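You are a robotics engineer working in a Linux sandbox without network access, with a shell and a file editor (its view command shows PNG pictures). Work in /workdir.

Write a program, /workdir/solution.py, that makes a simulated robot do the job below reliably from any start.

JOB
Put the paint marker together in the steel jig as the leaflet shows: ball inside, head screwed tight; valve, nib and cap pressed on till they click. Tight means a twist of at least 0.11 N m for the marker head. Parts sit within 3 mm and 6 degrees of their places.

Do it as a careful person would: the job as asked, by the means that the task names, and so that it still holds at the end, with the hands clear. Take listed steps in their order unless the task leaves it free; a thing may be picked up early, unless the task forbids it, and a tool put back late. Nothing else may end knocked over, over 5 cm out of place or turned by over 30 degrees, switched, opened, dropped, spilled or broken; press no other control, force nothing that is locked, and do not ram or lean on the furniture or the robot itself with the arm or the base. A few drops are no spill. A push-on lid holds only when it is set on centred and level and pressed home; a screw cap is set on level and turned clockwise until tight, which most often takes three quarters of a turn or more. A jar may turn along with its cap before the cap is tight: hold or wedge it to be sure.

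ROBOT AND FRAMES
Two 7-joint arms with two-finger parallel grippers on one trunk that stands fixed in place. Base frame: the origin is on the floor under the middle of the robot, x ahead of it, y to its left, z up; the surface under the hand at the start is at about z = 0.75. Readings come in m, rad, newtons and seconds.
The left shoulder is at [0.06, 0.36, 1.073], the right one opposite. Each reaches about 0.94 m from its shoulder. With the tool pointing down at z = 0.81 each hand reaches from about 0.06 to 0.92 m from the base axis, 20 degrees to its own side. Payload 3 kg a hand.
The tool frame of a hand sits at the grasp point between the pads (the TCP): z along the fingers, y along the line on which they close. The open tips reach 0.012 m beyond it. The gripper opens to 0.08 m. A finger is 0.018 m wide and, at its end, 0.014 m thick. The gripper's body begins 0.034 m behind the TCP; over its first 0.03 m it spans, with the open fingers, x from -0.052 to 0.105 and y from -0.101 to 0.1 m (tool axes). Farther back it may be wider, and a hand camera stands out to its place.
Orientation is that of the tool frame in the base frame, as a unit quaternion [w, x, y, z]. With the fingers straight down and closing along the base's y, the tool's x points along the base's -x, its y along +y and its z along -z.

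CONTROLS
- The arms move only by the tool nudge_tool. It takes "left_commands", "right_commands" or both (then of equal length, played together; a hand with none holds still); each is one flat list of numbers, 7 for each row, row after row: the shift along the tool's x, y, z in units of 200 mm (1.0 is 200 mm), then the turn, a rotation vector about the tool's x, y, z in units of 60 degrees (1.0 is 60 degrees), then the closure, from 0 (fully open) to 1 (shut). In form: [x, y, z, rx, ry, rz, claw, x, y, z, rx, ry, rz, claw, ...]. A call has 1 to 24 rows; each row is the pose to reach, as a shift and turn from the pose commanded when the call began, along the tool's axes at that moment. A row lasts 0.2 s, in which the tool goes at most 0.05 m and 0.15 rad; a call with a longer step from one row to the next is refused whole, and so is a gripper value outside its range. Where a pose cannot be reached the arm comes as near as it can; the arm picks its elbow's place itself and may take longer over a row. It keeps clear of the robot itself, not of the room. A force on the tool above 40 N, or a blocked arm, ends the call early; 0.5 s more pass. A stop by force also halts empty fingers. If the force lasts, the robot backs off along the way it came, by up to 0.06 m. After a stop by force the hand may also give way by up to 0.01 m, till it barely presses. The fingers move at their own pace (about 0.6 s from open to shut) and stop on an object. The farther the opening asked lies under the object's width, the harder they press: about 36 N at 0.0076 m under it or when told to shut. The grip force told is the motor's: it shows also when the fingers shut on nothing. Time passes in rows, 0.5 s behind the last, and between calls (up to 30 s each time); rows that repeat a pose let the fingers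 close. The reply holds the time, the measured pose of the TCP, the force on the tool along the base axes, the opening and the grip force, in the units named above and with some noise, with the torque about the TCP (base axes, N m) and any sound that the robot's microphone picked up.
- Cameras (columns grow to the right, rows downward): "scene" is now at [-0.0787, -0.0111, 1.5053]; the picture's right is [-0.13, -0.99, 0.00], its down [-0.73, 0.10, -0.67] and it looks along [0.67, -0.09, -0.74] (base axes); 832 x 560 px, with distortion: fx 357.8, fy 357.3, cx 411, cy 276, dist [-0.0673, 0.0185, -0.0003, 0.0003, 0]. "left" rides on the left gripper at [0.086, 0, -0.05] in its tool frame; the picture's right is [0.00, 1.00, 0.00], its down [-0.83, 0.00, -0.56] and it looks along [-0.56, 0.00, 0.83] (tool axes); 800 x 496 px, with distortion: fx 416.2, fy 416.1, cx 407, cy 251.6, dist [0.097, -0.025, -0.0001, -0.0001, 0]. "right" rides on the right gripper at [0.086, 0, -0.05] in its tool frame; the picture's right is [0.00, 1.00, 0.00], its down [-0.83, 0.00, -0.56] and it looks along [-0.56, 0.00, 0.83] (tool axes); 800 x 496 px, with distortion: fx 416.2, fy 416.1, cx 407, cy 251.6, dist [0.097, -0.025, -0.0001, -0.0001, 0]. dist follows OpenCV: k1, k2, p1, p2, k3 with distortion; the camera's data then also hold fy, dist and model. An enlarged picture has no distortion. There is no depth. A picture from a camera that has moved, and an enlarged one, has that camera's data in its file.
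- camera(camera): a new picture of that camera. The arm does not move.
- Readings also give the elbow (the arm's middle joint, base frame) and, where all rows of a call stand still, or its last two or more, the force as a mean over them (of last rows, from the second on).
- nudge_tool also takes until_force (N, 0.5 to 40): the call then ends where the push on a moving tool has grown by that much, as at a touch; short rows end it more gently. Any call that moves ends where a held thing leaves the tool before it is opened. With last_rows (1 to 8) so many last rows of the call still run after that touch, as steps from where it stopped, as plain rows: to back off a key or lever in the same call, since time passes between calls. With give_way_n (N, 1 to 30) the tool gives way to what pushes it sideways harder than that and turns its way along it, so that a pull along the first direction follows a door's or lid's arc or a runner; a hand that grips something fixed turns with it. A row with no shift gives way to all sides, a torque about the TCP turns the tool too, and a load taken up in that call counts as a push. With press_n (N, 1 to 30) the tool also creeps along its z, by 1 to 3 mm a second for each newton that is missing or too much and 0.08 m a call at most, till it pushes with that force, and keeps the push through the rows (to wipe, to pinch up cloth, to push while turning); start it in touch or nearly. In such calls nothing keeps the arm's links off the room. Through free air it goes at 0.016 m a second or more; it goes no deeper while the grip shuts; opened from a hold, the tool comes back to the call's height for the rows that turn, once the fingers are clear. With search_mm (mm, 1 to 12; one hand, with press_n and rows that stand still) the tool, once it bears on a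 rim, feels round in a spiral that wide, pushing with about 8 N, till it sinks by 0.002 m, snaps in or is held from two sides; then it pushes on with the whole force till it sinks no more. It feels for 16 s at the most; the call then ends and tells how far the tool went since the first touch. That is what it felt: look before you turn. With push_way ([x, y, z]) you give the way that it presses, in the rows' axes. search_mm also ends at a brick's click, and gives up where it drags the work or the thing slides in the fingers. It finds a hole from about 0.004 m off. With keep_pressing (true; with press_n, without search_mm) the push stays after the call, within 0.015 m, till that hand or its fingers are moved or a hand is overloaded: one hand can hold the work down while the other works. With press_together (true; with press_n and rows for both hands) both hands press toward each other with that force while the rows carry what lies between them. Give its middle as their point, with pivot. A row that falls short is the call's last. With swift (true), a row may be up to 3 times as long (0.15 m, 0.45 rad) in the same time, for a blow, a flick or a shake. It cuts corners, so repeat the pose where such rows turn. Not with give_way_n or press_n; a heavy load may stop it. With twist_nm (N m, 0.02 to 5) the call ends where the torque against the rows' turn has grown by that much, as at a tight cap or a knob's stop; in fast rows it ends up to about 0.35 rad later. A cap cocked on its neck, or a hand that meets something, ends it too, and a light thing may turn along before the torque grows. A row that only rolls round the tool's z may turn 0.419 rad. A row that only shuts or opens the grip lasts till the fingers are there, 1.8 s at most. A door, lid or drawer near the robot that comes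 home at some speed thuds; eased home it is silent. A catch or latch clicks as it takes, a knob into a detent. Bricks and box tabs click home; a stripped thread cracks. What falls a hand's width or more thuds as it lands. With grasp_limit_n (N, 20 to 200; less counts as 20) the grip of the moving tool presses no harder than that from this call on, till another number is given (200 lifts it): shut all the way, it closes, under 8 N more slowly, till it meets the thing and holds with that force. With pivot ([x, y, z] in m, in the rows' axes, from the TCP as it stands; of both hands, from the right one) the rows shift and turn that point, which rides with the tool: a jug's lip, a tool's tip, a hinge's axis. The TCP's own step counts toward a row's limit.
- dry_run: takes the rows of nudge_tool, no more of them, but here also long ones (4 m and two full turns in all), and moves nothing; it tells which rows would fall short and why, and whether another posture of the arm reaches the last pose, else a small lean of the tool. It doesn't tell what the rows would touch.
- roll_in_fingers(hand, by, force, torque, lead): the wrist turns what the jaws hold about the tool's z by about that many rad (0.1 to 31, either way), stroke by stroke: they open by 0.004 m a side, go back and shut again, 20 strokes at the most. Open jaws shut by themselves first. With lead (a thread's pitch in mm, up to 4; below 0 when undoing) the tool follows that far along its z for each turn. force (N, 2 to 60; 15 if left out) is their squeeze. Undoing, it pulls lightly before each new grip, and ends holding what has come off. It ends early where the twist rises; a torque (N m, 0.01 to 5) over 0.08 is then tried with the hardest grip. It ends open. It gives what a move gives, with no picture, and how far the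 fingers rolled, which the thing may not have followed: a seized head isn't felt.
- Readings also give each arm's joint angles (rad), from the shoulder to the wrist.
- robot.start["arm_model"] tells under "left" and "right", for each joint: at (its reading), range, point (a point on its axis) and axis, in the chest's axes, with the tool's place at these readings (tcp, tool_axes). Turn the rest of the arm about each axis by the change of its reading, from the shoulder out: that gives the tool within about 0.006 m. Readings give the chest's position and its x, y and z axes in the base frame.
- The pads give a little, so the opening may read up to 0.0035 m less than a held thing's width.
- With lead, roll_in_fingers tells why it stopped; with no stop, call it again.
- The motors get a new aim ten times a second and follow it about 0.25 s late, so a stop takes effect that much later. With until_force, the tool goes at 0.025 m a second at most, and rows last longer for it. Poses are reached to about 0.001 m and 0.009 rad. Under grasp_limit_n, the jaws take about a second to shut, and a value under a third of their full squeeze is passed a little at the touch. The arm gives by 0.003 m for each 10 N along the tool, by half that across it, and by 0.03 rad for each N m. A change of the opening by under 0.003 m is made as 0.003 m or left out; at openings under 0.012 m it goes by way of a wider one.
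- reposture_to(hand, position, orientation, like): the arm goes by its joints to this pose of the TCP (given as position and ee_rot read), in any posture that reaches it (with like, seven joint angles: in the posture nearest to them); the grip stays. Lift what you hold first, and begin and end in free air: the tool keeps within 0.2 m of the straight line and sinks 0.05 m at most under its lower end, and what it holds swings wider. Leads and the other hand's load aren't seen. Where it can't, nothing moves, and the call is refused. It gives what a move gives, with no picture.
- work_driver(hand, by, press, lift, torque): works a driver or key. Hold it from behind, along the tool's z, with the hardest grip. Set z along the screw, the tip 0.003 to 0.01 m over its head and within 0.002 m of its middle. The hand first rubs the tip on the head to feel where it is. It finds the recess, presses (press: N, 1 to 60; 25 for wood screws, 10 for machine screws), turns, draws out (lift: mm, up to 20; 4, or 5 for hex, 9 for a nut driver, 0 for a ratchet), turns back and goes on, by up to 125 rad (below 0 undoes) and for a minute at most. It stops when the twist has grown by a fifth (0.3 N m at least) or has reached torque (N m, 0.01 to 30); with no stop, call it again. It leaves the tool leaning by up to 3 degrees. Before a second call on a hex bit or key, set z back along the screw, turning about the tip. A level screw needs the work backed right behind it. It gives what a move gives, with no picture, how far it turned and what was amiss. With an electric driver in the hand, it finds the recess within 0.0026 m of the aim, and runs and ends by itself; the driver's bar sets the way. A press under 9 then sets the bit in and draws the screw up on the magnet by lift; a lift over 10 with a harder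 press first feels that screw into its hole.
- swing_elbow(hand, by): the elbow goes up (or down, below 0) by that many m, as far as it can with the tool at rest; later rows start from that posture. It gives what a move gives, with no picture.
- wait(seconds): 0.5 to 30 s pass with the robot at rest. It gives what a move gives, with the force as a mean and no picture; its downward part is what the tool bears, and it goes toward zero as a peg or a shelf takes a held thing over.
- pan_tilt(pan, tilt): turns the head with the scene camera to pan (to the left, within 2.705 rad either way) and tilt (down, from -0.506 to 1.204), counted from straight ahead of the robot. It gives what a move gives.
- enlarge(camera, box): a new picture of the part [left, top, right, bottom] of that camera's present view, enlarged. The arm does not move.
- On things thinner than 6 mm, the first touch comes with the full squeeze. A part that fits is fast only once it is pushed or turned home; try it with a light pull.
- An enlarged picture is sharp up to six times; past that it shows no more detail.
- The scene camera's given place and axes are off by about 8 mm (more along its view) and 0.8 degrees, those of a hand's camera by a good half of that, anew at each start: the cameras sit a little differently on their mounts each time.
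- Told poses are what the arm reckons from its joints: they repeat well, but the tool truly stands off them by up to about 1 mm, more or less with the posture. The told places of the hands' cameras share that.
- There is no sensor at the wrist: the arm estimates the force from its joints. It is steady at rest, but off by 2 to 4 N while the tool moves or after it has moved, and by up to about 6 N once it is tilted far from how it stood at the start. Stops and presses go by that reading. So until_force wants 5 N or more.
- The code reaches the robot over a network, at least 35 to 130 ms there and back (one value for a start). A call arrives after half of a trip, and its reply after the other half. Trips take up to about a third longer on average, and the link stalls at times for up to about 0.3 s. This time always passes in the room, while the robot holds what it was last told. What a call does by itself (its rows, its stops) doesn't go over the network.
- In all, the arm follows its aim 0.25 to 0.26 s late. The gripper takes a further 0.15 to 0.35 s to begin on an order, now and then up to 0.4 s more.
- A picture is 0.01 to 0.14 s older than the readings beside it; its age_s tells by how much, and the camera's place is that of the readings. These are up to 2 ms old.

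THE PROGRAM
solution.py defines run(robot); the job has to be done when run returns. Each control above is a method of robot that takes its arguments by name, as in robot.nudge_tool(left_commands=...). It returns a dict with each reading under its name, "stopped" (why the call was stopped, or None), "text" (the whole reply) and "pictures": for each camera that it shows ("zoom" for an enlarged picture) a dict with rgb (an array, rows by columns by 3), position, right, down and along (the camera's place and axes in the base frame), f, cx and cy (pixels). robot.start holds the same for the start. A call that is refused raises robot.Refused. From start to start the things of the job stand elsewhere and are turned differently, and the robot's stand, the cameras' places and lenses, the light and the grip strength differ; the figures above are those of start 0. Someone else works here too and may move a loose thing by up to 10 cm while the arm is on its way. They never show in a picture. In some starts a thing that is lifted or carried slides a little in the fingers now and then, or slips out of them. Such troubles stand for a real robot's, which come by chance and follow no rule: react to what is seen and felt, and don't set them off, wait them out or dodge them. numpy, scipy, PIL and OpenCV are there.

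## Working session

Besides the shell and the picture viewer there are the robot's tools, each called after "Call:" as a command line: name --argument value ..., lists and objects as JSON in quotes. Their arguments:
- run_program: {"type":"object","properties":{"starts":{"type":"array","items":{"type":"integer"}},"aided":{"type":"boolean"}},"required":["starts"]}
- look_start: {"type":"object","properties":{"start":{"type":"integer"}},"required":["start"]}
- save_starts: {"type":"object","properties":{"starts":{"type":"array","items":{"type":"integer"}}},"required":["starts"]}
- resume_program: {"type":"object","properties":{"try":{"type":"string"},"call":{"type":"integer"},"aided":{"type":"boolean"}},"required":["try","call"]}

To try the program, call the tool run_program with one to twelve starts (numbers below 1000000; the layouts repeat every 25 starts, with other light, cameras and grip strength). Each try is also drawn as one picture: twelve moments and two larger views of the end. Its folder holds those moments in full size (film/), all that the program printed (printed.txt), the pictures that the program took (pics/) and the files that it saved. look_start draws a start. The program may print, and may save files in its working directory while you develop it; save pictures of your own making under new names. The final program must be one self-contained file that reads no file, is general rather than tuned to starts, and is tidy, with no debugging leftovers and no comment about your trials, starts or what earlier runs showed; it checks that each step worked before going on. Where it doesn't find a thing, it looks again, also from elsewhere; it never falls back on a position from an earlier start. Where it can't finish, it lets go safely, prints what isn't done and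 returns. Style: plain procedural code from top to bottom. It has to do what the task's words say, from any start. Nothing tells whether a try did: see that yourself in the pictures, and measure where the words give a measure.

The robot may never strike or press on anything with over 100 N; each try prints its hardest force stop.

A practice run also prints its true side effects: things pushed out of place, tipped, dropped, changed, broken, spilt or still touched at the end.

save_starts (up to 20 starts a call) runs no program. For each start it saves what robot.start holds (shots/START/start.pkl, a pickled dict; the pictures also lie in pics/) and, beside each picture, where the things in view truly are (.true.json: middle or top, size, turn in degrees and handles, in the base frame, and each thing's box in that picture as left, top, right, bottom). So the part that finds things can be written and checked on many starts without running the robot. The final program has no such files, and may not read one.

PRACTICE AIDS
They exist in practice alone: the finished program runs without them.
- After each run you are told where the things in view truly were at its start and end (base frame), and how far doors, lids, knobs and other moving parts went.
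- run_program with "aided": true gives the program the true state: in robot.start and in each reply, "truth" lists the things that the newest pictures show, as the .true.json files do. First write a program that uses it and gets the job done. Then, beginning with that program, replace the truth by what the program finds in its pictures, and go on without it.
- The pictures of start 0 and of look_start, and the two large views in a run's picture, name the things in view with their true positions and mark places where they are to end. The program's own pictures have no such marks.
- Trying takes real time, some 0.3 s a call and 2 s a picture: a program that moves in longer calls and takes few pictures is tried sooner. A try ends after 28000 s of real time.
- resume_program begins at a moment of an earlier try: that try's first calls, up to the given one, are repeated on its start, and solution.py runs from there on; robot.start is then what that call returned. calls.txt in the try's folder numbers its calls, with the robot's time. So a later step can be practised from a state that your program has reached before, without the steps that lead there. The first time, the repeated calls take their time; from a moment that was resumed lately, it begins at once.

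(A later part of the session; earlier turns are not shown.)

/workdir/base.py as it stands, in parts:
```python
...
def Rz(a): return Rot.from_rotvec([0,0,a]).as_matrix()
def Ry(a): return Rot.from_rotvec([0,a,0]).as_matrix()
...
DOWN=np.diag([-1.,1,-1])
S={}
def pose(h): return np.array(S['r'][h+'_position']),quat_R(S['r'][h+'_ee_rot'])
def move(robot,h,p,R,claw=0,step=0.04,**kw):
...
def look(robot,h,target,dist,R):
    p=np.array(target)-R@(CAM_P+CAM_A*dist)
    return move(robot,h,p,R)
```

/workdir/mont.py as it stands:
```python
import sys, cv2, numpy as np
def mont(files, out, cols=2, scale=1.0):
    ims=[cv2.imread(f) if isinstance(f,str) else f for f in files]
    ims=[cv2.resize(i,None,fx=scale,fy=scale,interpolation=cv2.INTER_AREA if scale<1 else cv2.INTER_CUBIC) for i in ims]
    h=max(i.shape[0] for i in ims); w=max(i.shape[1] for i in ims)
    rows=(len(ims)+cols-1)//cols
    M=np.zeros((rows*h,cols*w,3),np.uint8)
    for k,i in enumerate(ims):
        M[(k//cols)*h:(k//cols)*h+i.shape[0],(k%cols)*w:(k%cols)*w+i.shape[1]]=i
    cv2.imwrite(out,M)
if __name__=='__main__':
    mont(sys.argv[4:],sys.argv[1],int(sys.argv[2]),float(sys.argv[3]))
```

Call:
run_program --starts '[0]' --aided true

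```text
start 0: the program ran to its end; ended at 6 s after 7 calls; force stops 0; side effects: none; picture: runs/003_start0/film.png
truly, at the start (base frame, m): steel jig middle [0.609, -0.124, 0.776], turned 23.0 degrees; marker barrel middle [0.763, -0.196, 0.773], turned -99.0 degrees; mixing ball middle [0.513, -0.003, 0.764], turned 151.0 degrees; yellow flow ring middle [0.699, -0.016, 0.762], turned 145.0 degrees; marker valve middle [0.814, -0.015, 0.761], turned -84.0 degrees; marker head middle [0.635, 0.029, 0.774], turned 139.0 degrees; marker nib middle [0.444, 0.039, 0.758], turned 5.0 degrees; marker cap middle [0.766, -0.058, 0.772], turned 84.0 degrees; paint marker leaflet middle [0.65, -0.448, 0.883], turned -180.0 degrees; purple tape roll middle [0.468, -0.311, 0.772], turned 0.0 degrees; paint marker board middle [0.63, -0.05, 0.761], turned -180.0 degrees
truly, at the end (base frame, m): steel jig middle [0.609, -0.124, 0.776], turned 23.0 degrees; marker barrel middle [0.763, -0.196, 0.773], turned -99.0 degrees; mixing ball middle [0.513, -0.003, 0.764], turned 151.0 degrees; yellow flow ring middle [0.699, -0.016, 0.762], turned 145.0 degrees; marker valve middle [0.814, -0.015, 0.761], turned -84.0 degrees; marker head middle [0.635, 0.029, 0.774], turned 139.0 degrees; marker nib middle [0.444, 0.039, 0.758], turned 5.0 degrees; marker cap middle [0.766, -0.058, 0.772], turned 84.0 degrees; paint marker leaflet middle [0.65, -0.448, 0.883], turned -180.0 degrees; paint marker board middle [0.63, -0.05, 0.761], turned -180.0 degrees; purple tape roll middle [0.468, -0.311, 0.772], turned 0.0 degrees; webcam middle [1.008, -0.151, 0.794], turned 0.0 degrees; desk calendar middle [0.995, -0.365, 0.814], turned 4.0 degrees
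.0], [0.0, 0.0, 1.0]]
head pan, tilt: [-0.129, 0.834]
dict_keys(['stopped', 'text', 'time', 'left_position', 'left_ee_rot', 'left_contact_force', 'left_wrist_torque', 'left_grip_width', 'left_grip_force', 'left_joint angles', 'left_elbow', 'right_position', 'right_ee_rot', 'right_contact_force', 'right_wrist_torque', 'right_grip_width', 'right_grip_force', 'right_joint angles', 'right_elbow', "right joints allow a turn about the tool's z of", 'chest position', 'chest axes', 'head pan, tilt', 'truth', 'pictures']) dict_keys([])
[ 1.97875718e-16 -8.91153011e-01 -4.53585229e-01]
time: 5.9
left_position: [0.6499, -0.2187, 1.041]
left_ee_rot: [0.175, 0.686, 0.685, -0.174]
left_contact_force: [0.5, -0.6, -1.0]
left_wrist_torque: [0.02, -0.07, -0.07]
left_grip_width: 0.0802
left_grip_force: 0.1
left_joint angles: [0.471, 0.841, 0.407, 1.065, 0.091, 0.948, -0.913]
left_elbow: [0.3, 0.201, 1.2271]
right_position: [0.2997, -0.45, 1.1996]
right_ee_rot: [0.0, 0.0, 1.0, 0.0]
right_contact_force: [0.6, 1.2, -0.2]
right_wrist_torque: [-0.03, 0.06, 0.07]
right_grip_width: 0.0802
right_grip_force: 0.1
right_joint angles: [-0.082, -0.991, -0.166, 2.527, -0.14, 1.599, -0.176]
right_elbow: [-0.16, -0.3559, 1.3139]
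left joints allow a turn about the tool's z of: [2.967, -3.142]
chest position: [-0.0001, -0.0, 1.0728]
chest axes: [[1.0, -0.0001, 0.0], [0.0001, 1.0, 0.0], [0.0, 0.0, 1.0]]
head pan, tilt: [-0.129, 0.834]
{'position': array([ 0.6496, -0.1183,  1.0446]), 'right': array([ 1.    , -0.0014,  0.005 ]), 'down': array([-0.0051, -0.4577,  0.8891]), 'along': array([ 0.0009, -0.8891, -0.4577]), 'f': 862.8, 'cx': 803.3, 'cy': 506.1, 'age_s': 0.027, 'rgb': (499, 800, 3)}
{'position': array([ 0.6496, -0.1183,  1.0445]), 'right': array([ 1.    , -0.0011,  0.0049]), 'down': array([-0.005 , -0.4576,  0.8892]), 'along': array([ 0.0012, -0.8892, -0.4576]), 'f': 862.8, 'cx': 23.3, 'cy': 506.1, 'age_s': 0.031, 'rgb': (499, 800, 3)}
{'position': array([ 0.6496, -0.1183,  1.0445]), 'right': array([ 1.0e+00, -9.0e-04,  4.9e-03]), 'down': array([-0.0049, -0.4574,  0.8892]), 'along': array([ 0.0013, -0.8892, -0.4574]), 'f': 861.4, 'cx': 802.6, 'cy': 7.3, 'age_s': 0.024, 'rgb': (499, 800, 3)}
{'position': array([ 0.6496, -0.1182,  1.0446]), 'right': array([ 1.e+00, -8.e-04,  5.e-03]), 'down': array([-0.0049, -0.4573,  0.8893]), 'along': array([ 0.0015, -0.8893, -0.4573]), 'f': 861.4, 'cx': 23.8, 'cy': 7.3, 'age_s': 0.018, 'rgb': (499, 800, 3)}
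2.07 times; it has an f, cx and cy of its own
```

```bash
cd /workdir; ls -R runs/003_start0; cat runs/003_start0/calls.txt; head -c 1500 runs/003_start0/printed.txt; cd runs/003_start0/pics; python3 -c "
import cv2,glob,sys
sys.path.insert(0,'/workdir')
from mont import mont
f=sorted(glob.glob('*zoom*.png'))
mont(f,'/workdir/tmp/m1.png',2,1.0)
m=cv2.imread('/workdir/tmp/m1.png'); cv2.imwrite('/workdir/tmp/m1.png',m[::-1,::-1])"
```

```text
runs/003_start0:
calls.txt
film
film.png
pics
printed.txt
solution.py

runs/003_start0/film:
00_0s.png
01_0s.png
02_0s.png
03_6s.png
04_6s.png
05_6s.png
06_6s.png
07_6s.png
08_6s.png
09_6s.png
10_6s.png
11_6s.png

runs/003_start0/pics:
000_left.json
000_left.png
000_right.json
000_right.png
000_scene.json
000_scene.png
004_left.json
004_left.png
005_zoom.json
005_zoom.png
006_zoom.json
006_zoom.png
007_zoom.json
007_zoom.png
008_zoom.json
008_zoom.png
1 2.8 s nudge_tool
2 5.9 s nudge_tool
3 6.0 s camera
4 6.1 s enlarge
5 6.1 s enlarge
6 6.2 s enlarge
7 6.2 s enlarge
[{'name': 'steel jig', 'centre': [0.609, -0.124, 0.776], 'size': [0.1, 0.08, 0.036], 'yaw': 23.0, 'tilt': 0, 'foot_top_z': [0.758, 0.794]}, {'name': 'marker barrel', 'centre': [0.763, -0.196, 0.773], 'size': [0.046, 0.028, 0.099], 'yaw': -99.0, 'tilt': 90, 'foot_top_z': [0.75, 0.796]}, {'name': 'mixing ball', 'centre': [0.513, -0.003, 0.764], 'size': [0.013, 0.013, 0.013], 'yaw': 151.0, 'tilt': 0, 'foot_top_z': [0.758, 0.771]}, {'name': 'yellow flow ring', 'centre': [0.699, -0.016, 0.762], 'size': [0.021, 0.021, 0.009], 'yaw': 145.0, 'tilt': 0, 'foot_top_z': [0.758, 0.767]}, {'name': 'marker valve', 'centre': [0.814, -0.015, 0.761], 'size': [0.023, 0.023, 0.026], 'yaw': -84.0, 'tilt': 76, 'foot_top_z': [0.745, 0.777]}, {'name': 'marker head', 'centre': [0.635, 0.029, 0.774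], 'size': [0.032, 0.032, 0.045], 'yaw': 139.0, 'tilt': 88, 'foot_top_z': [0.753, 0.794]}, {'name': 'marker nib', 'centre': [0.444, 0.039, 0.758], 'size': [0.015, 0.015, 0.035], 'yaw': 5.0, 'tilt': 90, 'foot_top_z': [0.748, 0.768]}, {'name': 'marker cap', 'centre': [0.766, -0.058, 0.772], 'size': [0.029, 0.029, 0.043], 'yaw': 84.0, 'tilt': 89, 'foot_top_z': [0.754, 0.79]}, {'name': 'paint marker leaflet', 'centre': [0.65, -0.448, 0.883], 'size': [0.42, 0.193, 0.265], 'yaw': -180.0, 'tilt': 0, 'foot_top_z': [0.75, 1.015]}, {'name': 'purple tape roll', 'centre': [0.468, -0.311, 0.772], 'size': [0.074, 0.07, 0.045], 'yaw': 0.0, 'tilt': 0, 'foot_top_z': [0.75, 0.795]}, {'name': 'paint marker board', 'centre': [0
```

View /workdir/tmp/m1.png

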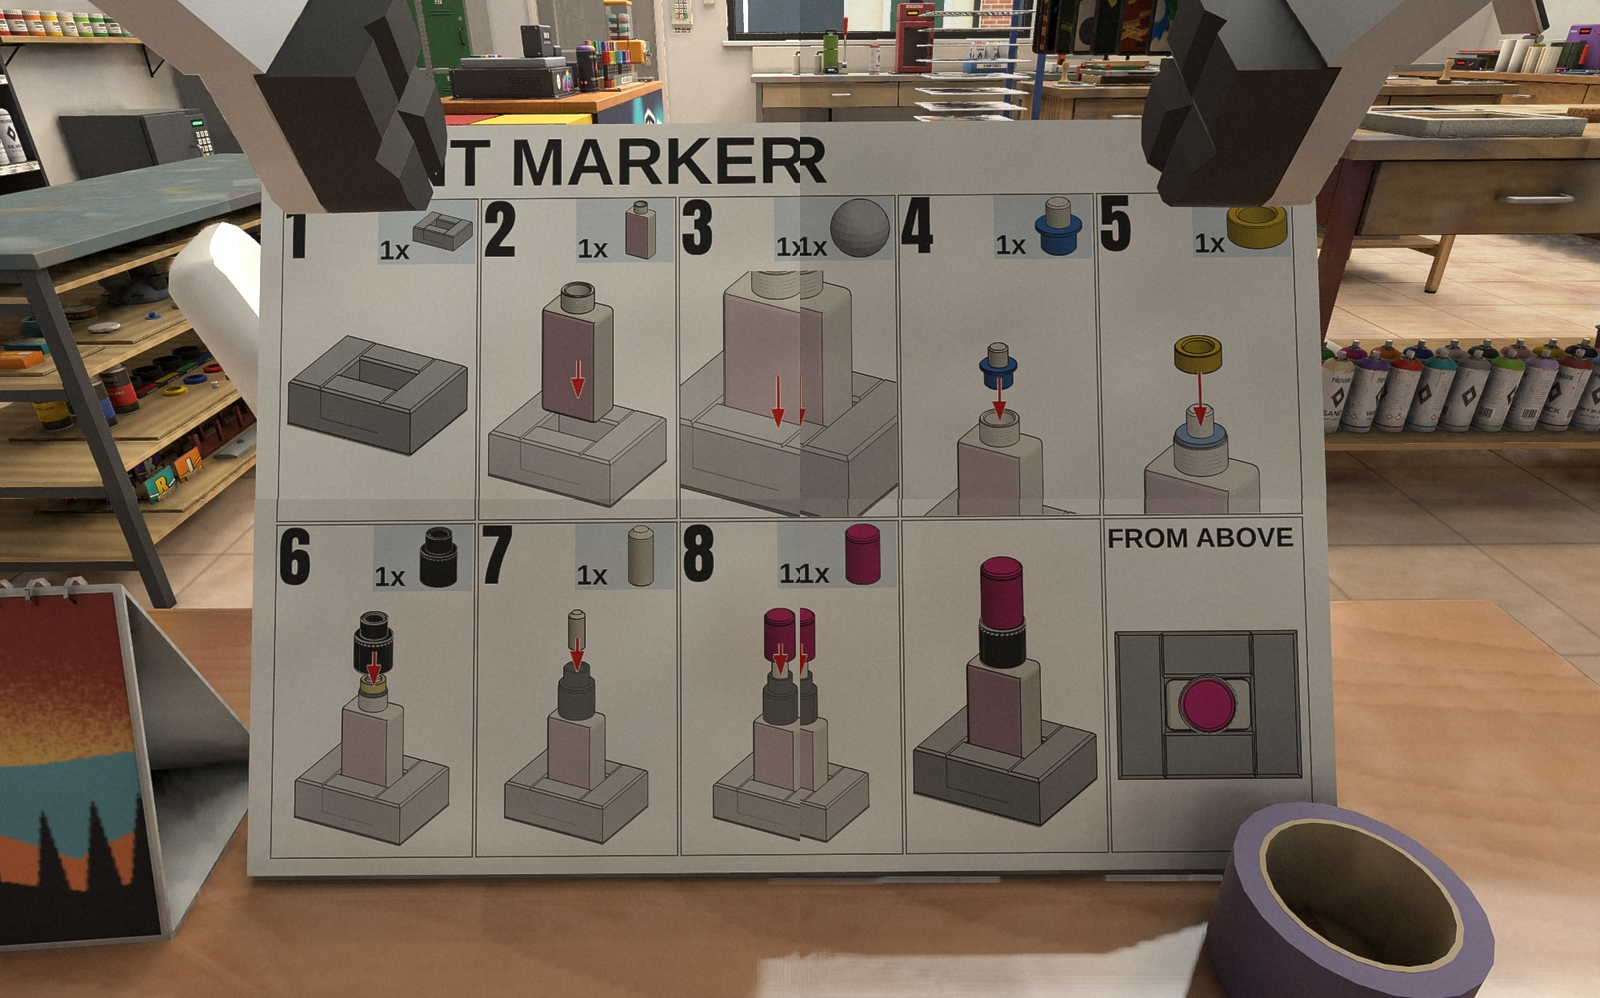

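```bash
cd /workdir; cat >> base.py <<'E'
def project(c,P):
    P=np.atleast_2d(P)-c['position']
    z=P@c['along']; x=P@c['right']/z; y=P@c['down']/z
    if 'dist' in c:
        k=c['dist']; r2=x*x+y*y; s=1+k[0]*r2+k[1]*r2*r2; x=x*s; y=y*s
    return np.stack([c['cx']+c['f']*x,c['cy']+c.get('fy',c['f'])*y],1)
E
cat > ex1.py <<'E'
def run(robot):
    S['r']=robot.start
    T={t['name']:t for t in robot.start['truth']}
    move(robot,'right',[0.3,-0.45,1.2],DOWN)
    R=Ry(0.6)@DOWN
    print(R@CAM_A)
    look(robot,'left',[0.65,-0.03,0.76],0.40,R)
    r=robot.camera(camera='left')
    for n in ['steel jig','marker barrel','mixing ball','yellow flow ring','marker valve','marker head','marker nib','marker cap']:
      for RR in (R,DOWN):
        P=np.array(T[n]['centre'])
        look(robot,'left',P,0.22,RR)
        r=robot.camera(camera='left')
        u=project(r['pictures']['left'],P)[0]
        w=140 if n in('steel jig','marker barrel') else 67
        r=robot.enlarge(camera='left',box=[int(u[0]-w),int(u[1]-w),int(u[0]+w),int(u[1]+w)])
        print(n,r['text'][-60:],r['pictures']['zoom']['rgb'].shape, r['left_position'])
E
cat base.py ex1.py > solution.py
```

```text
(no output)
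```

Call:
run_program --starts '[0]' --aided true

```text
start 0: the program crashed; ended at 6 s after 6 calls; force stops 0; side effects: none; picture: runs/004_start0/film.png
truly, at the start (base frame, m): steel jig middle [0.609, -0.124, 0.776], turned 23.0 degrees; marker barrel middle [0.763, -0.196, 0.773], turned -99.0 degrees; mixing ball middle [0.513, -0.003, 0.764], turned 151.0 degrees; yellow flow ring middle [0.699, -0.016, 0.762], turned 145.0 degrees; marker valve middle [0.814, -0.015, 0.761], turned -84.0 degrees; marker head middle [0.635, 0.029, 0.774], turned 139.0 degrees; marker nib middle [0.444, 0.039, 0.758], turned 5.0 degrees; marker cap middle [0.766, -0.058, 0.772], turned 84.0 degrees; paint marker leaflet middle [0.65, -0.448, 0.883], turned -180.0 degrees; purple tape roll middle [0.468, -0.311, 0.772], turned 0.0 degrees; paint marker board middle [0.63, -0.05, 0.761], turned -180.0 degrees
truly, at the end (base frame, m): steel jig middle [0.609, -0.124, 0.776], turned 23.0 degrees; marker barrel middle [0.763, -0.196, 0.773], turned -99.0 degrees; mixing ball middle [0.513, -0.003, 0.764], turned 151.0 degrees; yellow flow ring middle [0.699, -0.016, 0.762], turned 145.0 degrees; marker valve middle [0.814, -0.015, 0.761], turned -84.0 degrees; marker head middle [0.635, 0.029, 0.774], turned 139.0 degrees; marker nib middle [0.444, 0.039, 0.758], turned 5.0 degrees; marker cap middle [0.766, -0.058, 0.772], turned 84.0 degrees; paint marker board middle [0.63, -0.05, 0.761], turned -180.0 degrees
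[-1.49451149e-05  0.00000000e+00 -9.99946623e-01]
Traceback (most recent call last):
  File "solution.py", line 52, in run
    print(n,r['text'][-60:],r['pictures']['zoom']['rgb'].shape, r['left_position'])
                                                                ~^^^^^^^^^^^^^^^^^
KeyError: 'left_position'
```

```bash
cd /workdir; sed -i "s/, r\['left_position'\])/, S['r']['left_position'])/" ex1.py; cat base.py ex1.py > solution.py
```

```text
(no output)
```

Call:
run_program --starts '[0]' --aided true

```text
start 0: the program crashed; ended at 10 s after 12 calls; force stops 0; side effects: none; picture: runs/005_start0/film.png
truly, at the start (base frame, m): steel jig middle [0.609, -0.124, 0.776], turned 23.0 degrees; marker barrel middle [0.763, -0.196, 0.773], turned -99.0 degrees; mixing ball middle [0.513, -0.003, 0.764], turned 151.0 degrees; yellow flow ring middle [0.699, -0.016, 0.762], turned 145.0 degrees; marker valve middle [0.814, -0.015, 0.761], turned -84.0 degrees; marker head middle [0.635, 0.029, 0.774], turned 139.0 degrees; marker nib middle [0.444, 0.039, 0.758], turned 5.0 degrees; marker cap middle [0.766, -0.058, 0.772], turned 84.0 degrees; paint marker leaflet middle [0.65, -0.448, 0.883], turned -180.0 degrees; purple tape roll middle [0.468, -0.311, 0.772], turned 0.0 degrees; paint marker board middle [0.63, -0.05, 0.761], turned -180.0 degrees
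truly, at the end (base frame, m): steel jig middle [0.609, -0.124, 0.776], turned 23.0 degrees; marker barrel middle [0.763, -0.196, 0.773], turned -99.0 degrees; mixing ball middle [0.513, -0.003, 0.764], turned 151.0 degrees; yellow flow ring middle [0.699, -0.016, 0.762], turned 145.0 degrees; marker valve middle [0.814, -0.015, 0.761], turned -84.0 degrees; marker head middle [0.635, 0.029, 0.774], turned 139.0 degrees; marker nib middle [0.444, 0.039, 0.758], turned 5.0 degrees; marker cap middle [0.766, -0.058, 0.772], turned 84.0 degrees; paint marker board middle [0.63, -0.05, 0.761], turned -180.0 degrees; purple tape roll middle [0.468, -0.311, 0.772], turned 0.0 degrees; paint marker leaflet middle [0.65, -0.448, 0.883], turned -180.0 degrees; webcam middle [1.008, -0.151, 0.794], turned 0.0 degrees; desk calendar middle [0.995, -0.365, 0.814], turned 4.0 degrees
[-1.49451149e-05  0.00000000e+00 -9.99946623e-01]
steel jig 1.81 times; it has an f, cx and cy of its own (499, 800, 3) [0.6503, 0.0054, 1.0568]
steel jig 1.80 times; it has an f, cx and cy of its own (499, 800, 3) [0.5715, -0.1237, 0.9075]
Traceback (most recent call last):
  File "solution.py", line 51, in run
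    r=robot.enlarge(camera='left',box=[int(u[0]-w),int(u[1]-w),int(u[0]+w),int(u[1]+w)])
Refused: 551 is not a number from 0 to 496
```

```bash
cd /workdir; d=$(ls -d runs/* | tail -1); ls $d/pics/*.png; python3 mont.py tmp/m1.png 4 0.6 $d/pics/*zoom.png
```

```text
runs/005_start0/pics/000_left.png
runs/005_start0/pics/000_right.png
runs/005_start0/pics/000_scene.png
runs/005_start0/pics/003_left.png
runs/005_start0/pics/006_left.png
runs/005_start0/pics/007_zoom.png
runs/005_start0/pics/009_left.png
runs/005_start0/pics/010_zoom.png
runs/005_start0/pics/012_left.png
```

View /workdir/tmp/m1.png

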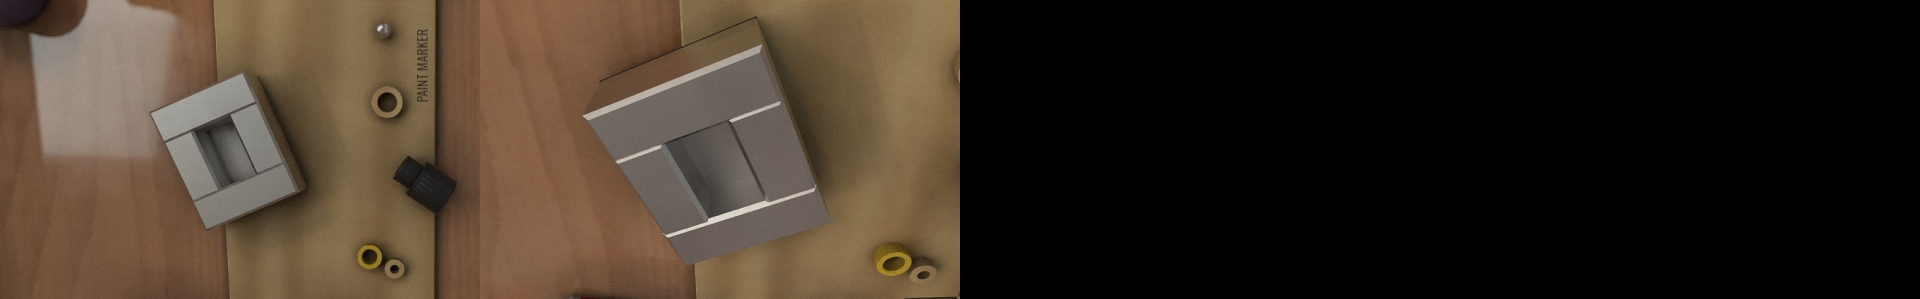

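```bash
cd /workdir; cat >> base.py <<'E'
def zoom(robot,h,P,w):
    r=robot.camera(camera=h)
    u=project(r['pictures'][h],P)[0]
    hh=w*0.62
    x=int(np.clip(u[0],w,800-w)); y=int(np.clip(u[1],hh,496-hh))
    return robot.enlarge(camera=h,box=[int(x-w),int(y-hh),int(x+w),int(y+hh)])['pictures']['zoom']
E
cat > ex1.py <<'E'
def run(robot):
    S['r']=robot.start
    T={t['name']:t for t in robot.start['truth']}
    move(robot,'right',[0.3,-0.45,1.2],DOWN)
    out=[]
    for n in ['steel jig','mixing ball','yellow flow ring','marker valve','marker head','marker nib','marker cap','marker barrel']:
      h='left'
      if n=='marker barrel':
        h='right'; move(robot,'left',[0.3,0.45,1.2],DOWN)
      for RR in (Ry(0.5)@DOWN,Rz(-0.9 if h=='left' else 0.9)@Ry(-0.3)@DOWN,Rz(0.5 if h=='left' else -0.5)@DOWN):
        P=np.array(T[n]['centre'])
        look(robot,h,P,0.19 if n!='marker barrel' else 0.22,RR)
        w=200 if n in('steel jig','marker barrel') else 85 if n in ('marker head','marker cap') else 64
        z=zoom(robot,h,P,w)
        out.append((n,z,{k:v for k,v in S['r'].items() if k!='pictures'}))
    pickle.dump(out,open('views.pkl','wb'))
E
cat base.py ex1.py > solution.py
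```

```text
(no output)
```

Call:
run_program --starts '[0]' --aided true

```text
start 0: the program ran to its end; ended at 72 s after 74 calls; force stops 1, the hardest at 40 N; side effects: none; picture: runs/006_start0/film.png
truly, at the start (base frame, m): steel jig middle [0.609, -0.124, 0.776], turned 23.0 degrees; marker barrel middle [0.763, -0.196, 0.773], turned -99.0 degrees; mixing ball middle [0.513, -0.003, 0.764], turned 151.0 degrees; yellow flow ring middle [0.699, -0.016, 0.762], turned 145.0 degrees; marker valve middle [0.814, -0.015, 0.761], turned -84.0 degrees; marker head middle [0.635, 0.029, 0.774], turned 139.0 degrees; marker nib middle [0.444, 0.039, 0.758], turned 5.0 degrees; marker cap middle [0.766, -0.058, 0.772], turned 84.0 degrees; paint marker leaflet middle [0.65, -0.448, 0.883], turned -180.0 degrees; purple tape roll middle [0.468, -0.311, 0.772], turned 0.0 degrees; paint marker board middle [0.63, -0.05, 0.761], turned -180.0 degrees
truly, at the end (base frame, m): steel jig middle [0.609, -0.124, 0.776], turned 23.0 degrees; marker barrel middle [0.763, -0.196, 0.773], turned -99.0 degrees; yellow flow ring middle [0.699, -0.016, 0.762], turned 145.0 degrees; marker valve middle [0.814, -0.015, 0.761], turned -84.0 degrees; marker head middle [0.635, 0.029, 0.774], turned 139.0 degrees; marker nib middle [0.444, 0.039, 0.758], turned 5.0 degrees; marker cap middle [0.766, -0.058, 0.772], turned 84.0 degrees; paint marker board middle [0.63, -0.05, 0.761], turned -180.0 degrees; paint marker leaflet middle [0.65, -0.448, 0.883], turned -180.0 degrees; webcam middle [1.008, -0.151, 0.794], turned 0.0 degrees; purple tape roll middle [0.468, -0.311, 0.772], turned 0.0 degrees; desk calendar middle [0.995, -0.365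, 0.814], turned 4.0 degrees; portable hard drive middle [1.14, -0.09, 0.761], turned 8.0 degrees
```

```bash
cd /workdir; d=$(ls -d runs/* | tail -1); ls $d; python3 mont.py tmp/m1.png 3 0.7 $(ls $d/pics/*zoom.png | head -12); python3 mont.py tmp/m2.png 3 0.7 $(ls $d/pics/*zoom.png | tail -12)
```

```text
calls.txt
film
film.png
pics
printed.txt
solution.py
views.pkl
```

View /workdir/tmp/m1.png

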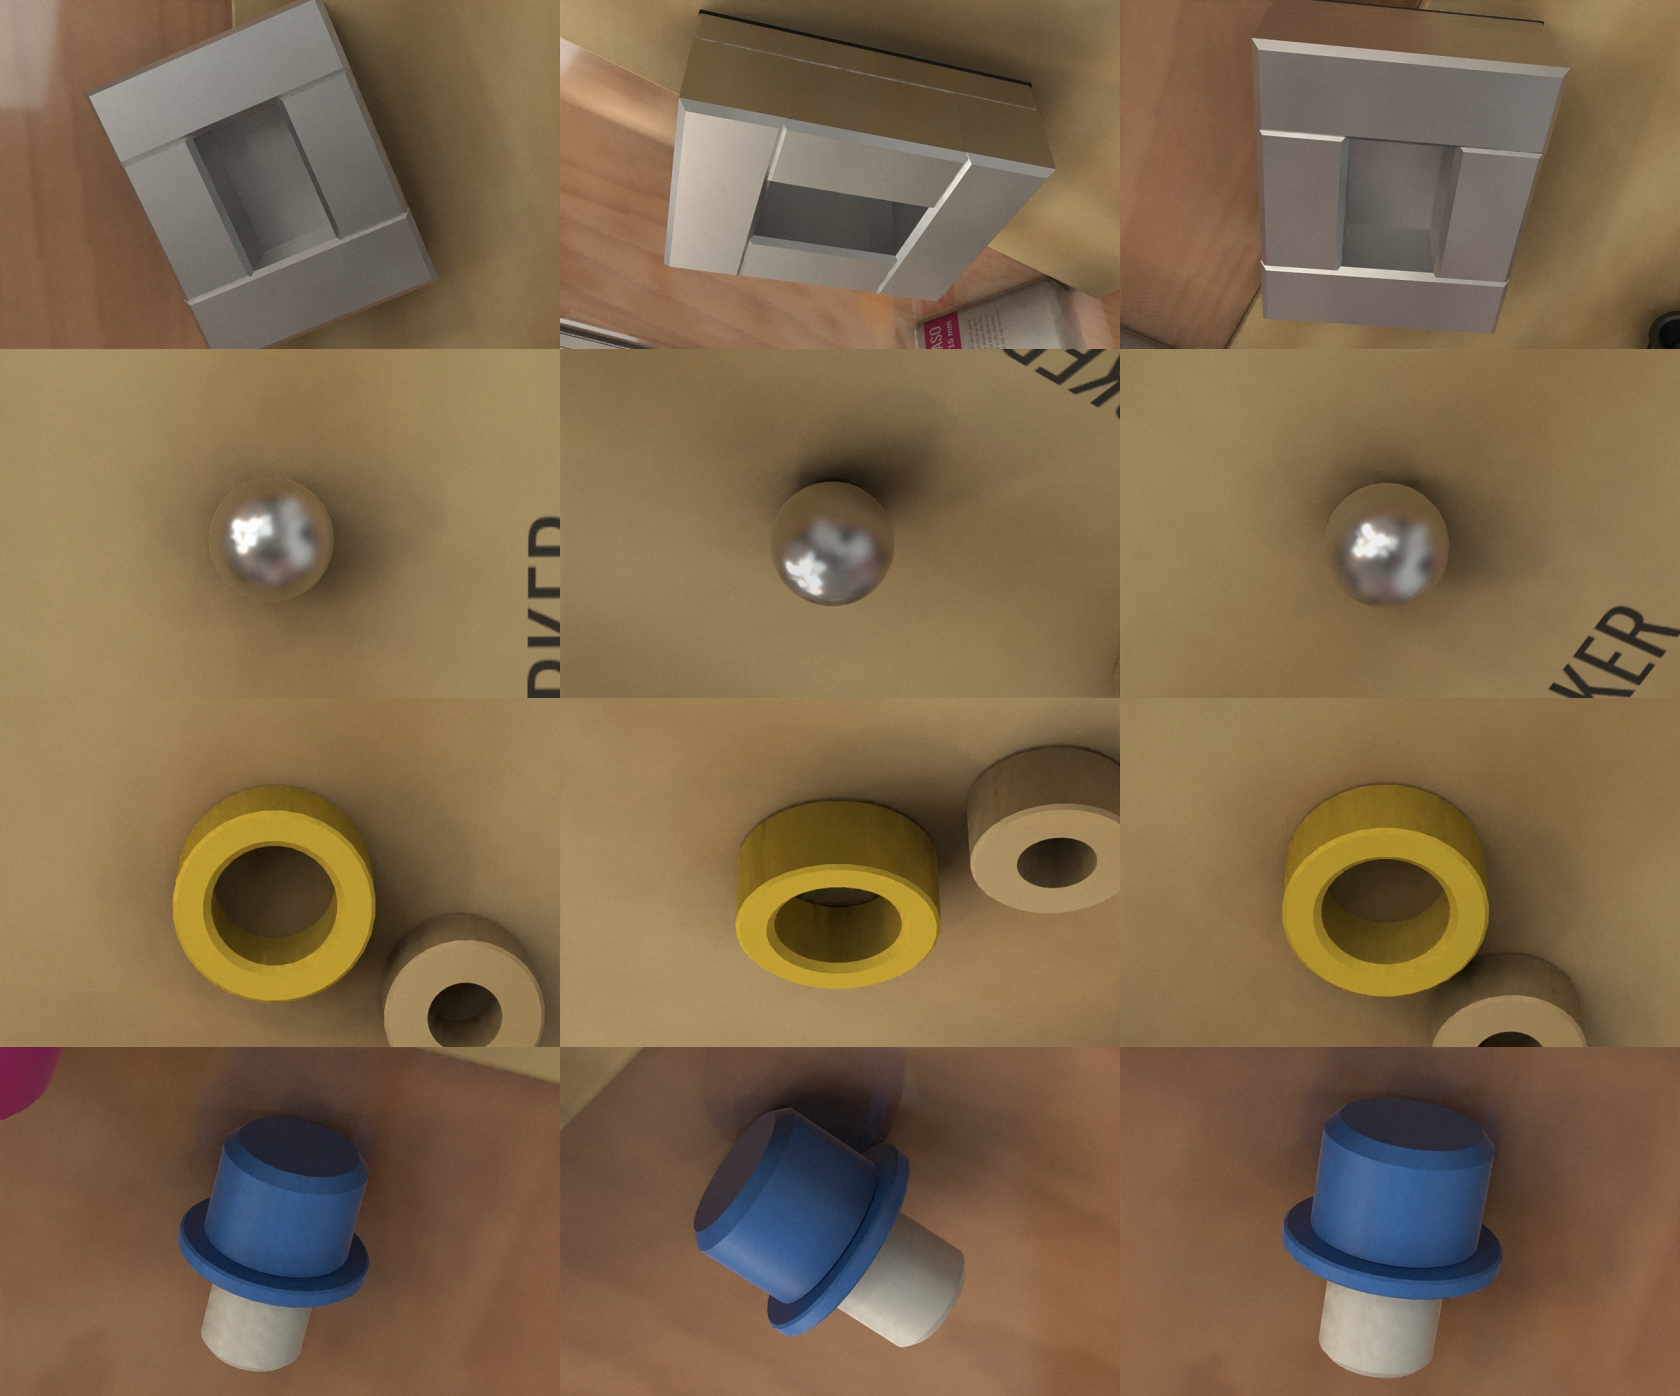

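View /workdir/tmp/m2.png

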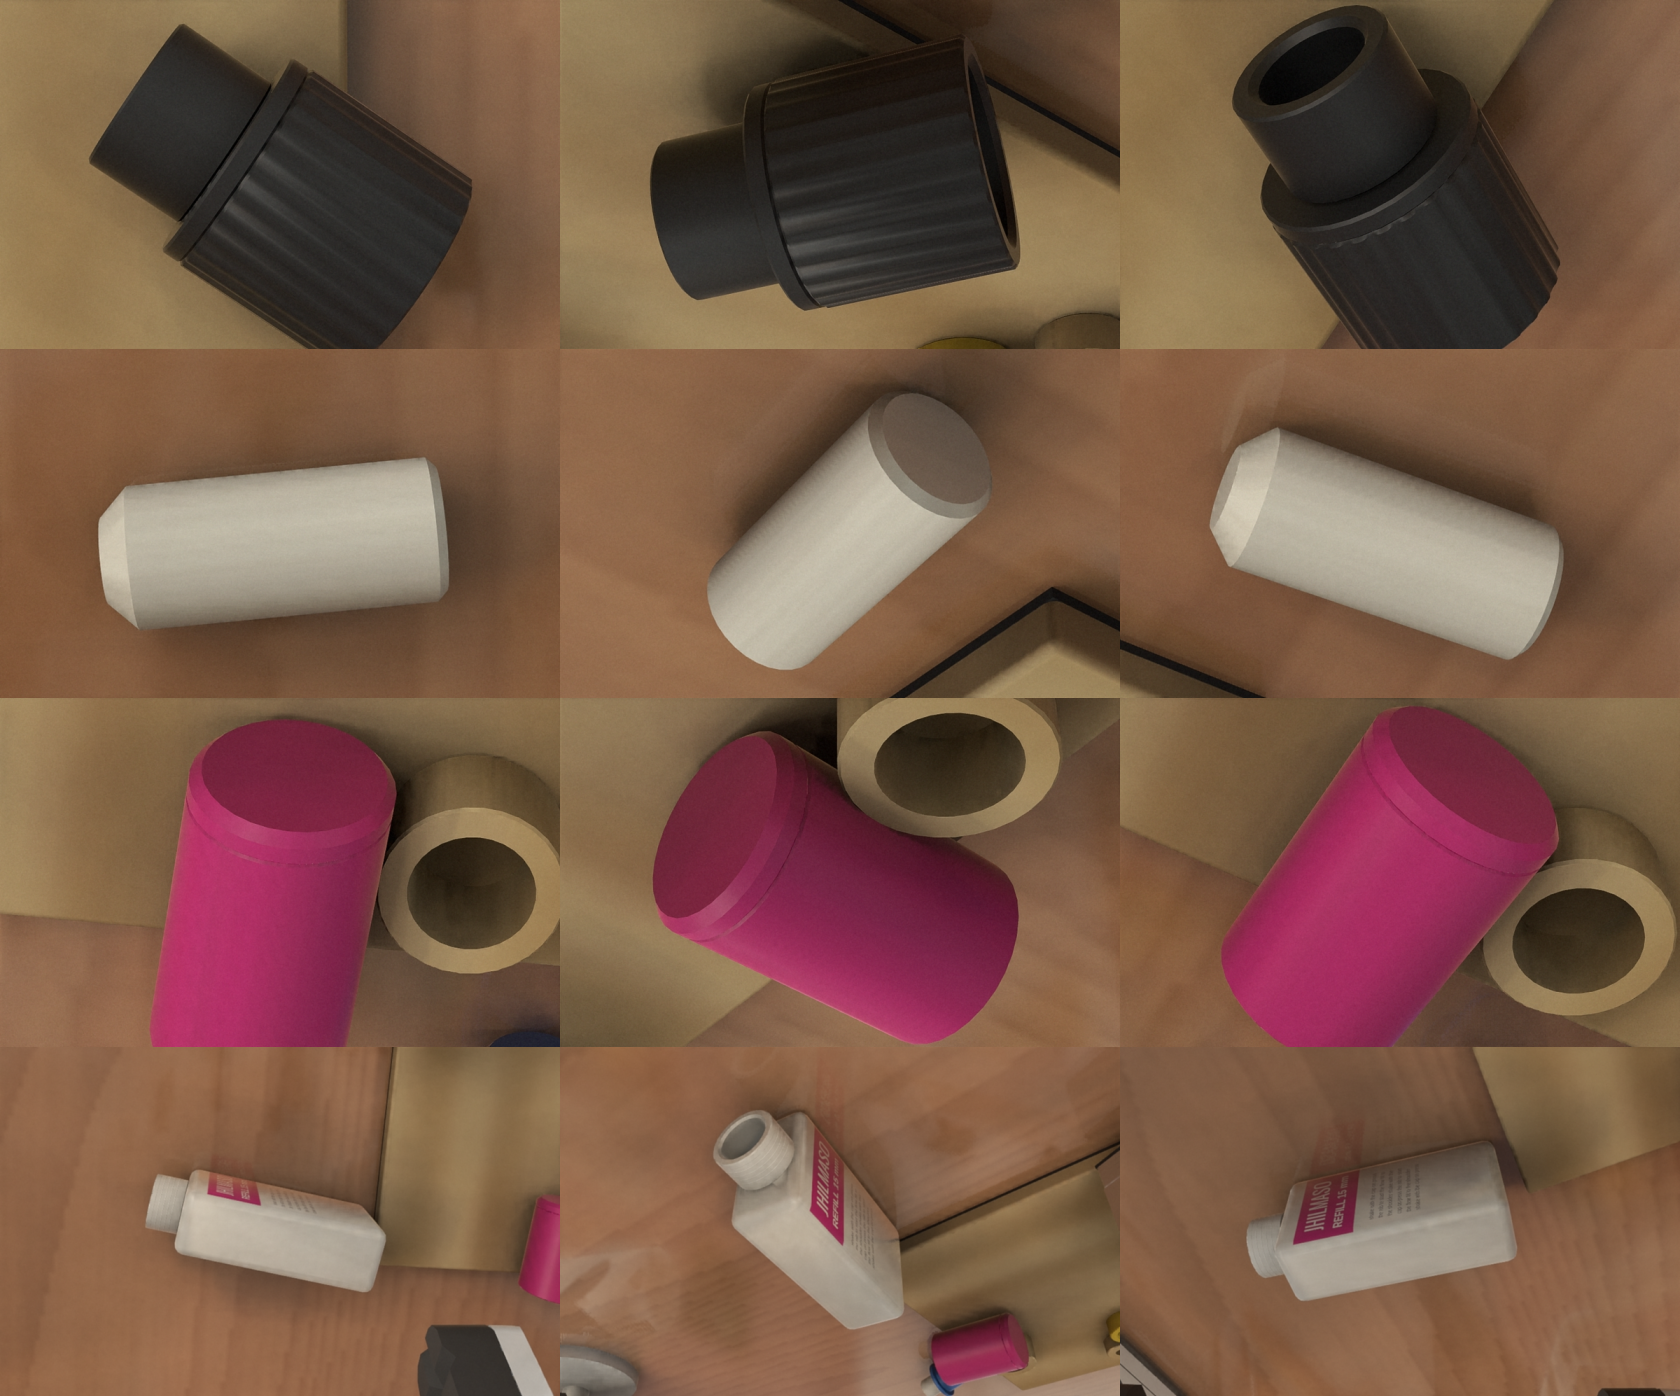

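```bash
cd /workdir; cat > ex1.py <<'E'
def run(robot):
    S['r']=robot.start
    h='left'
    np.set_printoptions(precision=4,suppress=True,linewidth=200)
    move(robot,h,[0.6,0.17,0.95],DOWN)
    out=[]
    for c in (0,0.5,1):
        r=robot.nudge_tool(left_commands=[0,0,0,0,0,0,c]*5); print(c,r['left_grip_width'],r['left_grip_force'],r['time'])
        z=robot.enlarge(camera=h,box=[0,250,400,496] if c==0 else [200,250,600,496])['pictures']['zoom']
    S['r']=r
    # small steps
    p0,R0=pose(h)
    for d in ([0.0003,0,0],[0.0003,0,0],[0,0.0003,0],[0,0.0003,0],[-0.001,0,0],[0,-0.001,0],[0,0,0.001],[0.02,0,0],[0,0.02,0],[0,0,0.02]):
        r=robot.nudge_tool(left_commands=([x/0.2 for x in d]+[0,0,0,1])*2); S['r']=r
        p,R=pose(h); print(d,(R0.T@(p-p0))*1000,Rot.from_matrix(R0.T@R).as_rotvec(),r['left_contact_force'],r['time']); p0,R0=p,R
    r=robot.wait(seconds=1); S['r']=r; p,R=pose(h); print((R0.T@(p-p0))*1000,r['left_contact_force'])
    for t in (0,20,35,45,55,65,-15,-25,-35,-50,-65):
        R=Rz(np.pi/2*np.sign(t))@Ry(np.radians(t))@DOWN
        if t==-15: move(robot,h,[0.6,0.12,0.9],DOWN,1)
        z0=0.81 if t>-20 else 0.86
        move(robot,h,[0.6,0.12,max(z0,pose(h)[0][2])+0.02],R,1)
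        move(robot,h,[0.6,0.12,z0],R,1)
        print(t,'start',pose(h)[0],np.round(S['r']['left_joint angles'],2),S['r']['left_contact_force'],S['r']['stopped'])
        r=move(robot,h,[0.6,0.12,0.75],R,1,step=0.005,until_force=6)
        p,R1=pose(h)
        print('  touch',round((p[2]-0.75)*1000,1),np.degrees(np.arccos(-R1[2,2])).round(1),r['left_contact_force'],r['left_wrist_torque'],r['stopped'])
        move(robot,h,p+[0,0,0.05],R,1)
    print(r['text'])
E
cat base.py ex1.py > solution.py
```

```text
(no output)
```

Call:
run_program --starts '[0]'

```text
start 0: the program ran to its end; ended at 97 s after 63 calls; force stops 3, the hardest at 40 N; side effects: none; picture: runs/007_start0/film.png
truly, at the start (base frame, m): steel jig middle [0.609, -0.124, 0.776], turned 23.0 degrees; marker barrel middle [0.763, -0.196, 0.773], turned -99.0 degrees; mixing ball middle [0.513, -0.003, 0.764], turned 151.0 degrees; yellow flow ring middle [0.699, -0.016, 0.762], turned 145.0 degrees; marker valve middle [0.814, -0.015, 0.761], turned -84.0 degrees; marker head middle [0.635, 0.029, 0.774], turned 139.0 degrees; marker nib middle [0.444, 0.039, 0.758], turned 5.0 degrees; marker cap middle [0.766, -0.058, 0.772], turned 84.0 degrees; paint marker leaflet middle [0.65, -0.448, 0.883], turned -180.0 degrees; purple tape roll middle [0.468, -0.311, 0.772], turned 0.0 degrees; paint marker board middle [0.63, -0.05, 0.761], turned -180.0 degrees
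truly, at the end (base frame, m): steel jig middle [0.609, -0.124, 0.776], turned 23.0 degrees; marker barrel middle [0.763, -0.196, 0.773], turned -99.0 degrees; mixing ball middle [0.513, -0.003, 0.764], turned 151.0 degrees; yellow flow ring middle [0.699, -0.016, 0.762], turned 145.0 degrees; marker valve middle [0.814, -0.015, 0.761], turned -84.0 degrees; marker head middle [0.635, 0.029, 0.774], turned 139.0 degrees; marker nib middle [0.444, 0.039, 0.758], turned 5.0 degrees; marker cap middle [0.766, -0.058, 0.772], turned 84.0 degrees; paint marker board middle [0.63, -0.05, 0.761], turned -180.0 degrees; paint marker leaflet middle [0.65, -0.448, 0.883], turned -180.0 degrees; purple tape roll middle [0.468, -0.311, 0.772], turned 0.0 degrees
 14.7 15.1 [0.9, -1.3, 0.7] [0.12, 0.08, 0.26] stopped in row 11 (left hand): the force on the tool passed its limit at 40 N (the readings are from after the stop); the commanded pose is now the measured one
-25 start [0.6001 0.1202 0.859 ] [-0.33  0.53  0.69  2.17  0.22  0.43 -1.49] [1.0, -1.8, -1.2] None
  touch 15.3 24.9 [0.9, -0.7, -0.4] [0.09, 0.01, 0.11] stopped in row 21 (left hand): the force on the tool changed by as much as was asked; the commanded pose now lies on the row's line, as far along as the tool got
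-35 start [0.5998 0.1199 0.8606] [-0.55  0.64  0.88  2.19  0.31  0.4  -1.65] [-0.2, -1.3, -0.8] None
  touch 15.6 35.1 [0.2, -0.7, -1.8] [-0.06, -0.13, 0.18] stopped in row 22 (left hand): the force on the tool changed by as much as was asked; the commanded pose now lies on the row's line, as far along as the tool got
-50 start [0.5999 0.1201 0.8598] [-0.78  0.88  1.08  2.2   0.34  0.38 -1.83] [0.4, -1.4, -1.0] None
  touch 41.8 49.9 [-1.5, -0.9, -0.6] [0.03, -0.21, 0.23] stopped in row 16 (left hand): the force on the tool changed by as much as was asked; the commanded pose now lies on the row's line, as far along as the tool got
-65 start [0.6001 0.1197 0.8603] [-0.93  1.15  1.16  2.18  0.34  0.41 -1.98] [-0.3, -1.2, 0.5] None
  touch 70.0 64.8 [0.0, -1.6, -2.4] [-0.03, -0.15, 0.21] stopped in row 10 (left hand): the force on the tool changed by as much as was asked; the commanded pose now lies on the row's line, as far along as the tool got
time: 96.1
left_position: [0.6, 0.1196, 0.82]
left_ee_rot: [0.379, 0.597, 0.597, -0.379]
left_contact_force: [0.0, -1.6, -2.4]
left_wrist_torque: [-0.03, -0.15, 0.21]
left_grip_width: 0.0
left_grip_force: 0.1
left_joint angles: [-0.888, 1.22, 1.1, 2.142, 0.312, 0.393, -2.019]
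left_elbow: [0.312, 0.554, 1.147]
right_position: [0.5963, -0.286, 1.0549]
right_ee_rot: [0.0, 0.0, 1.0, 0.0]
right_contact_force: [1.2, -1.0, -0.5]
right_wrist_torque: [0.15, 0.02, 0.16]
right_grip_width: 0.0802
right_grip_force: 0.0
right_joint angles: [0.093, -0.002, 0.045, 2.115, 0.0, 1.028, 0.138]
right_elbow: [0.141, -0.349, 1.3891]
left joints allow a turn about the tool's z of: [2.269, -4.538]
chest position: [-0.0001, -0.0, 1.0728]
chest axes: [[1.0, 0.0, 0.0], [0.0, 1.0, 0.0], [0.0, 0.0, 1.0]]
head pan, tilt: [-0.129, 0.834]
stops so far: 3, the hardest at 40 N
stopped in row 10 (left hand): the force on the tool changed by as much as was asked; the commanded pose now lies on the row's line, as far along as the tool got
```

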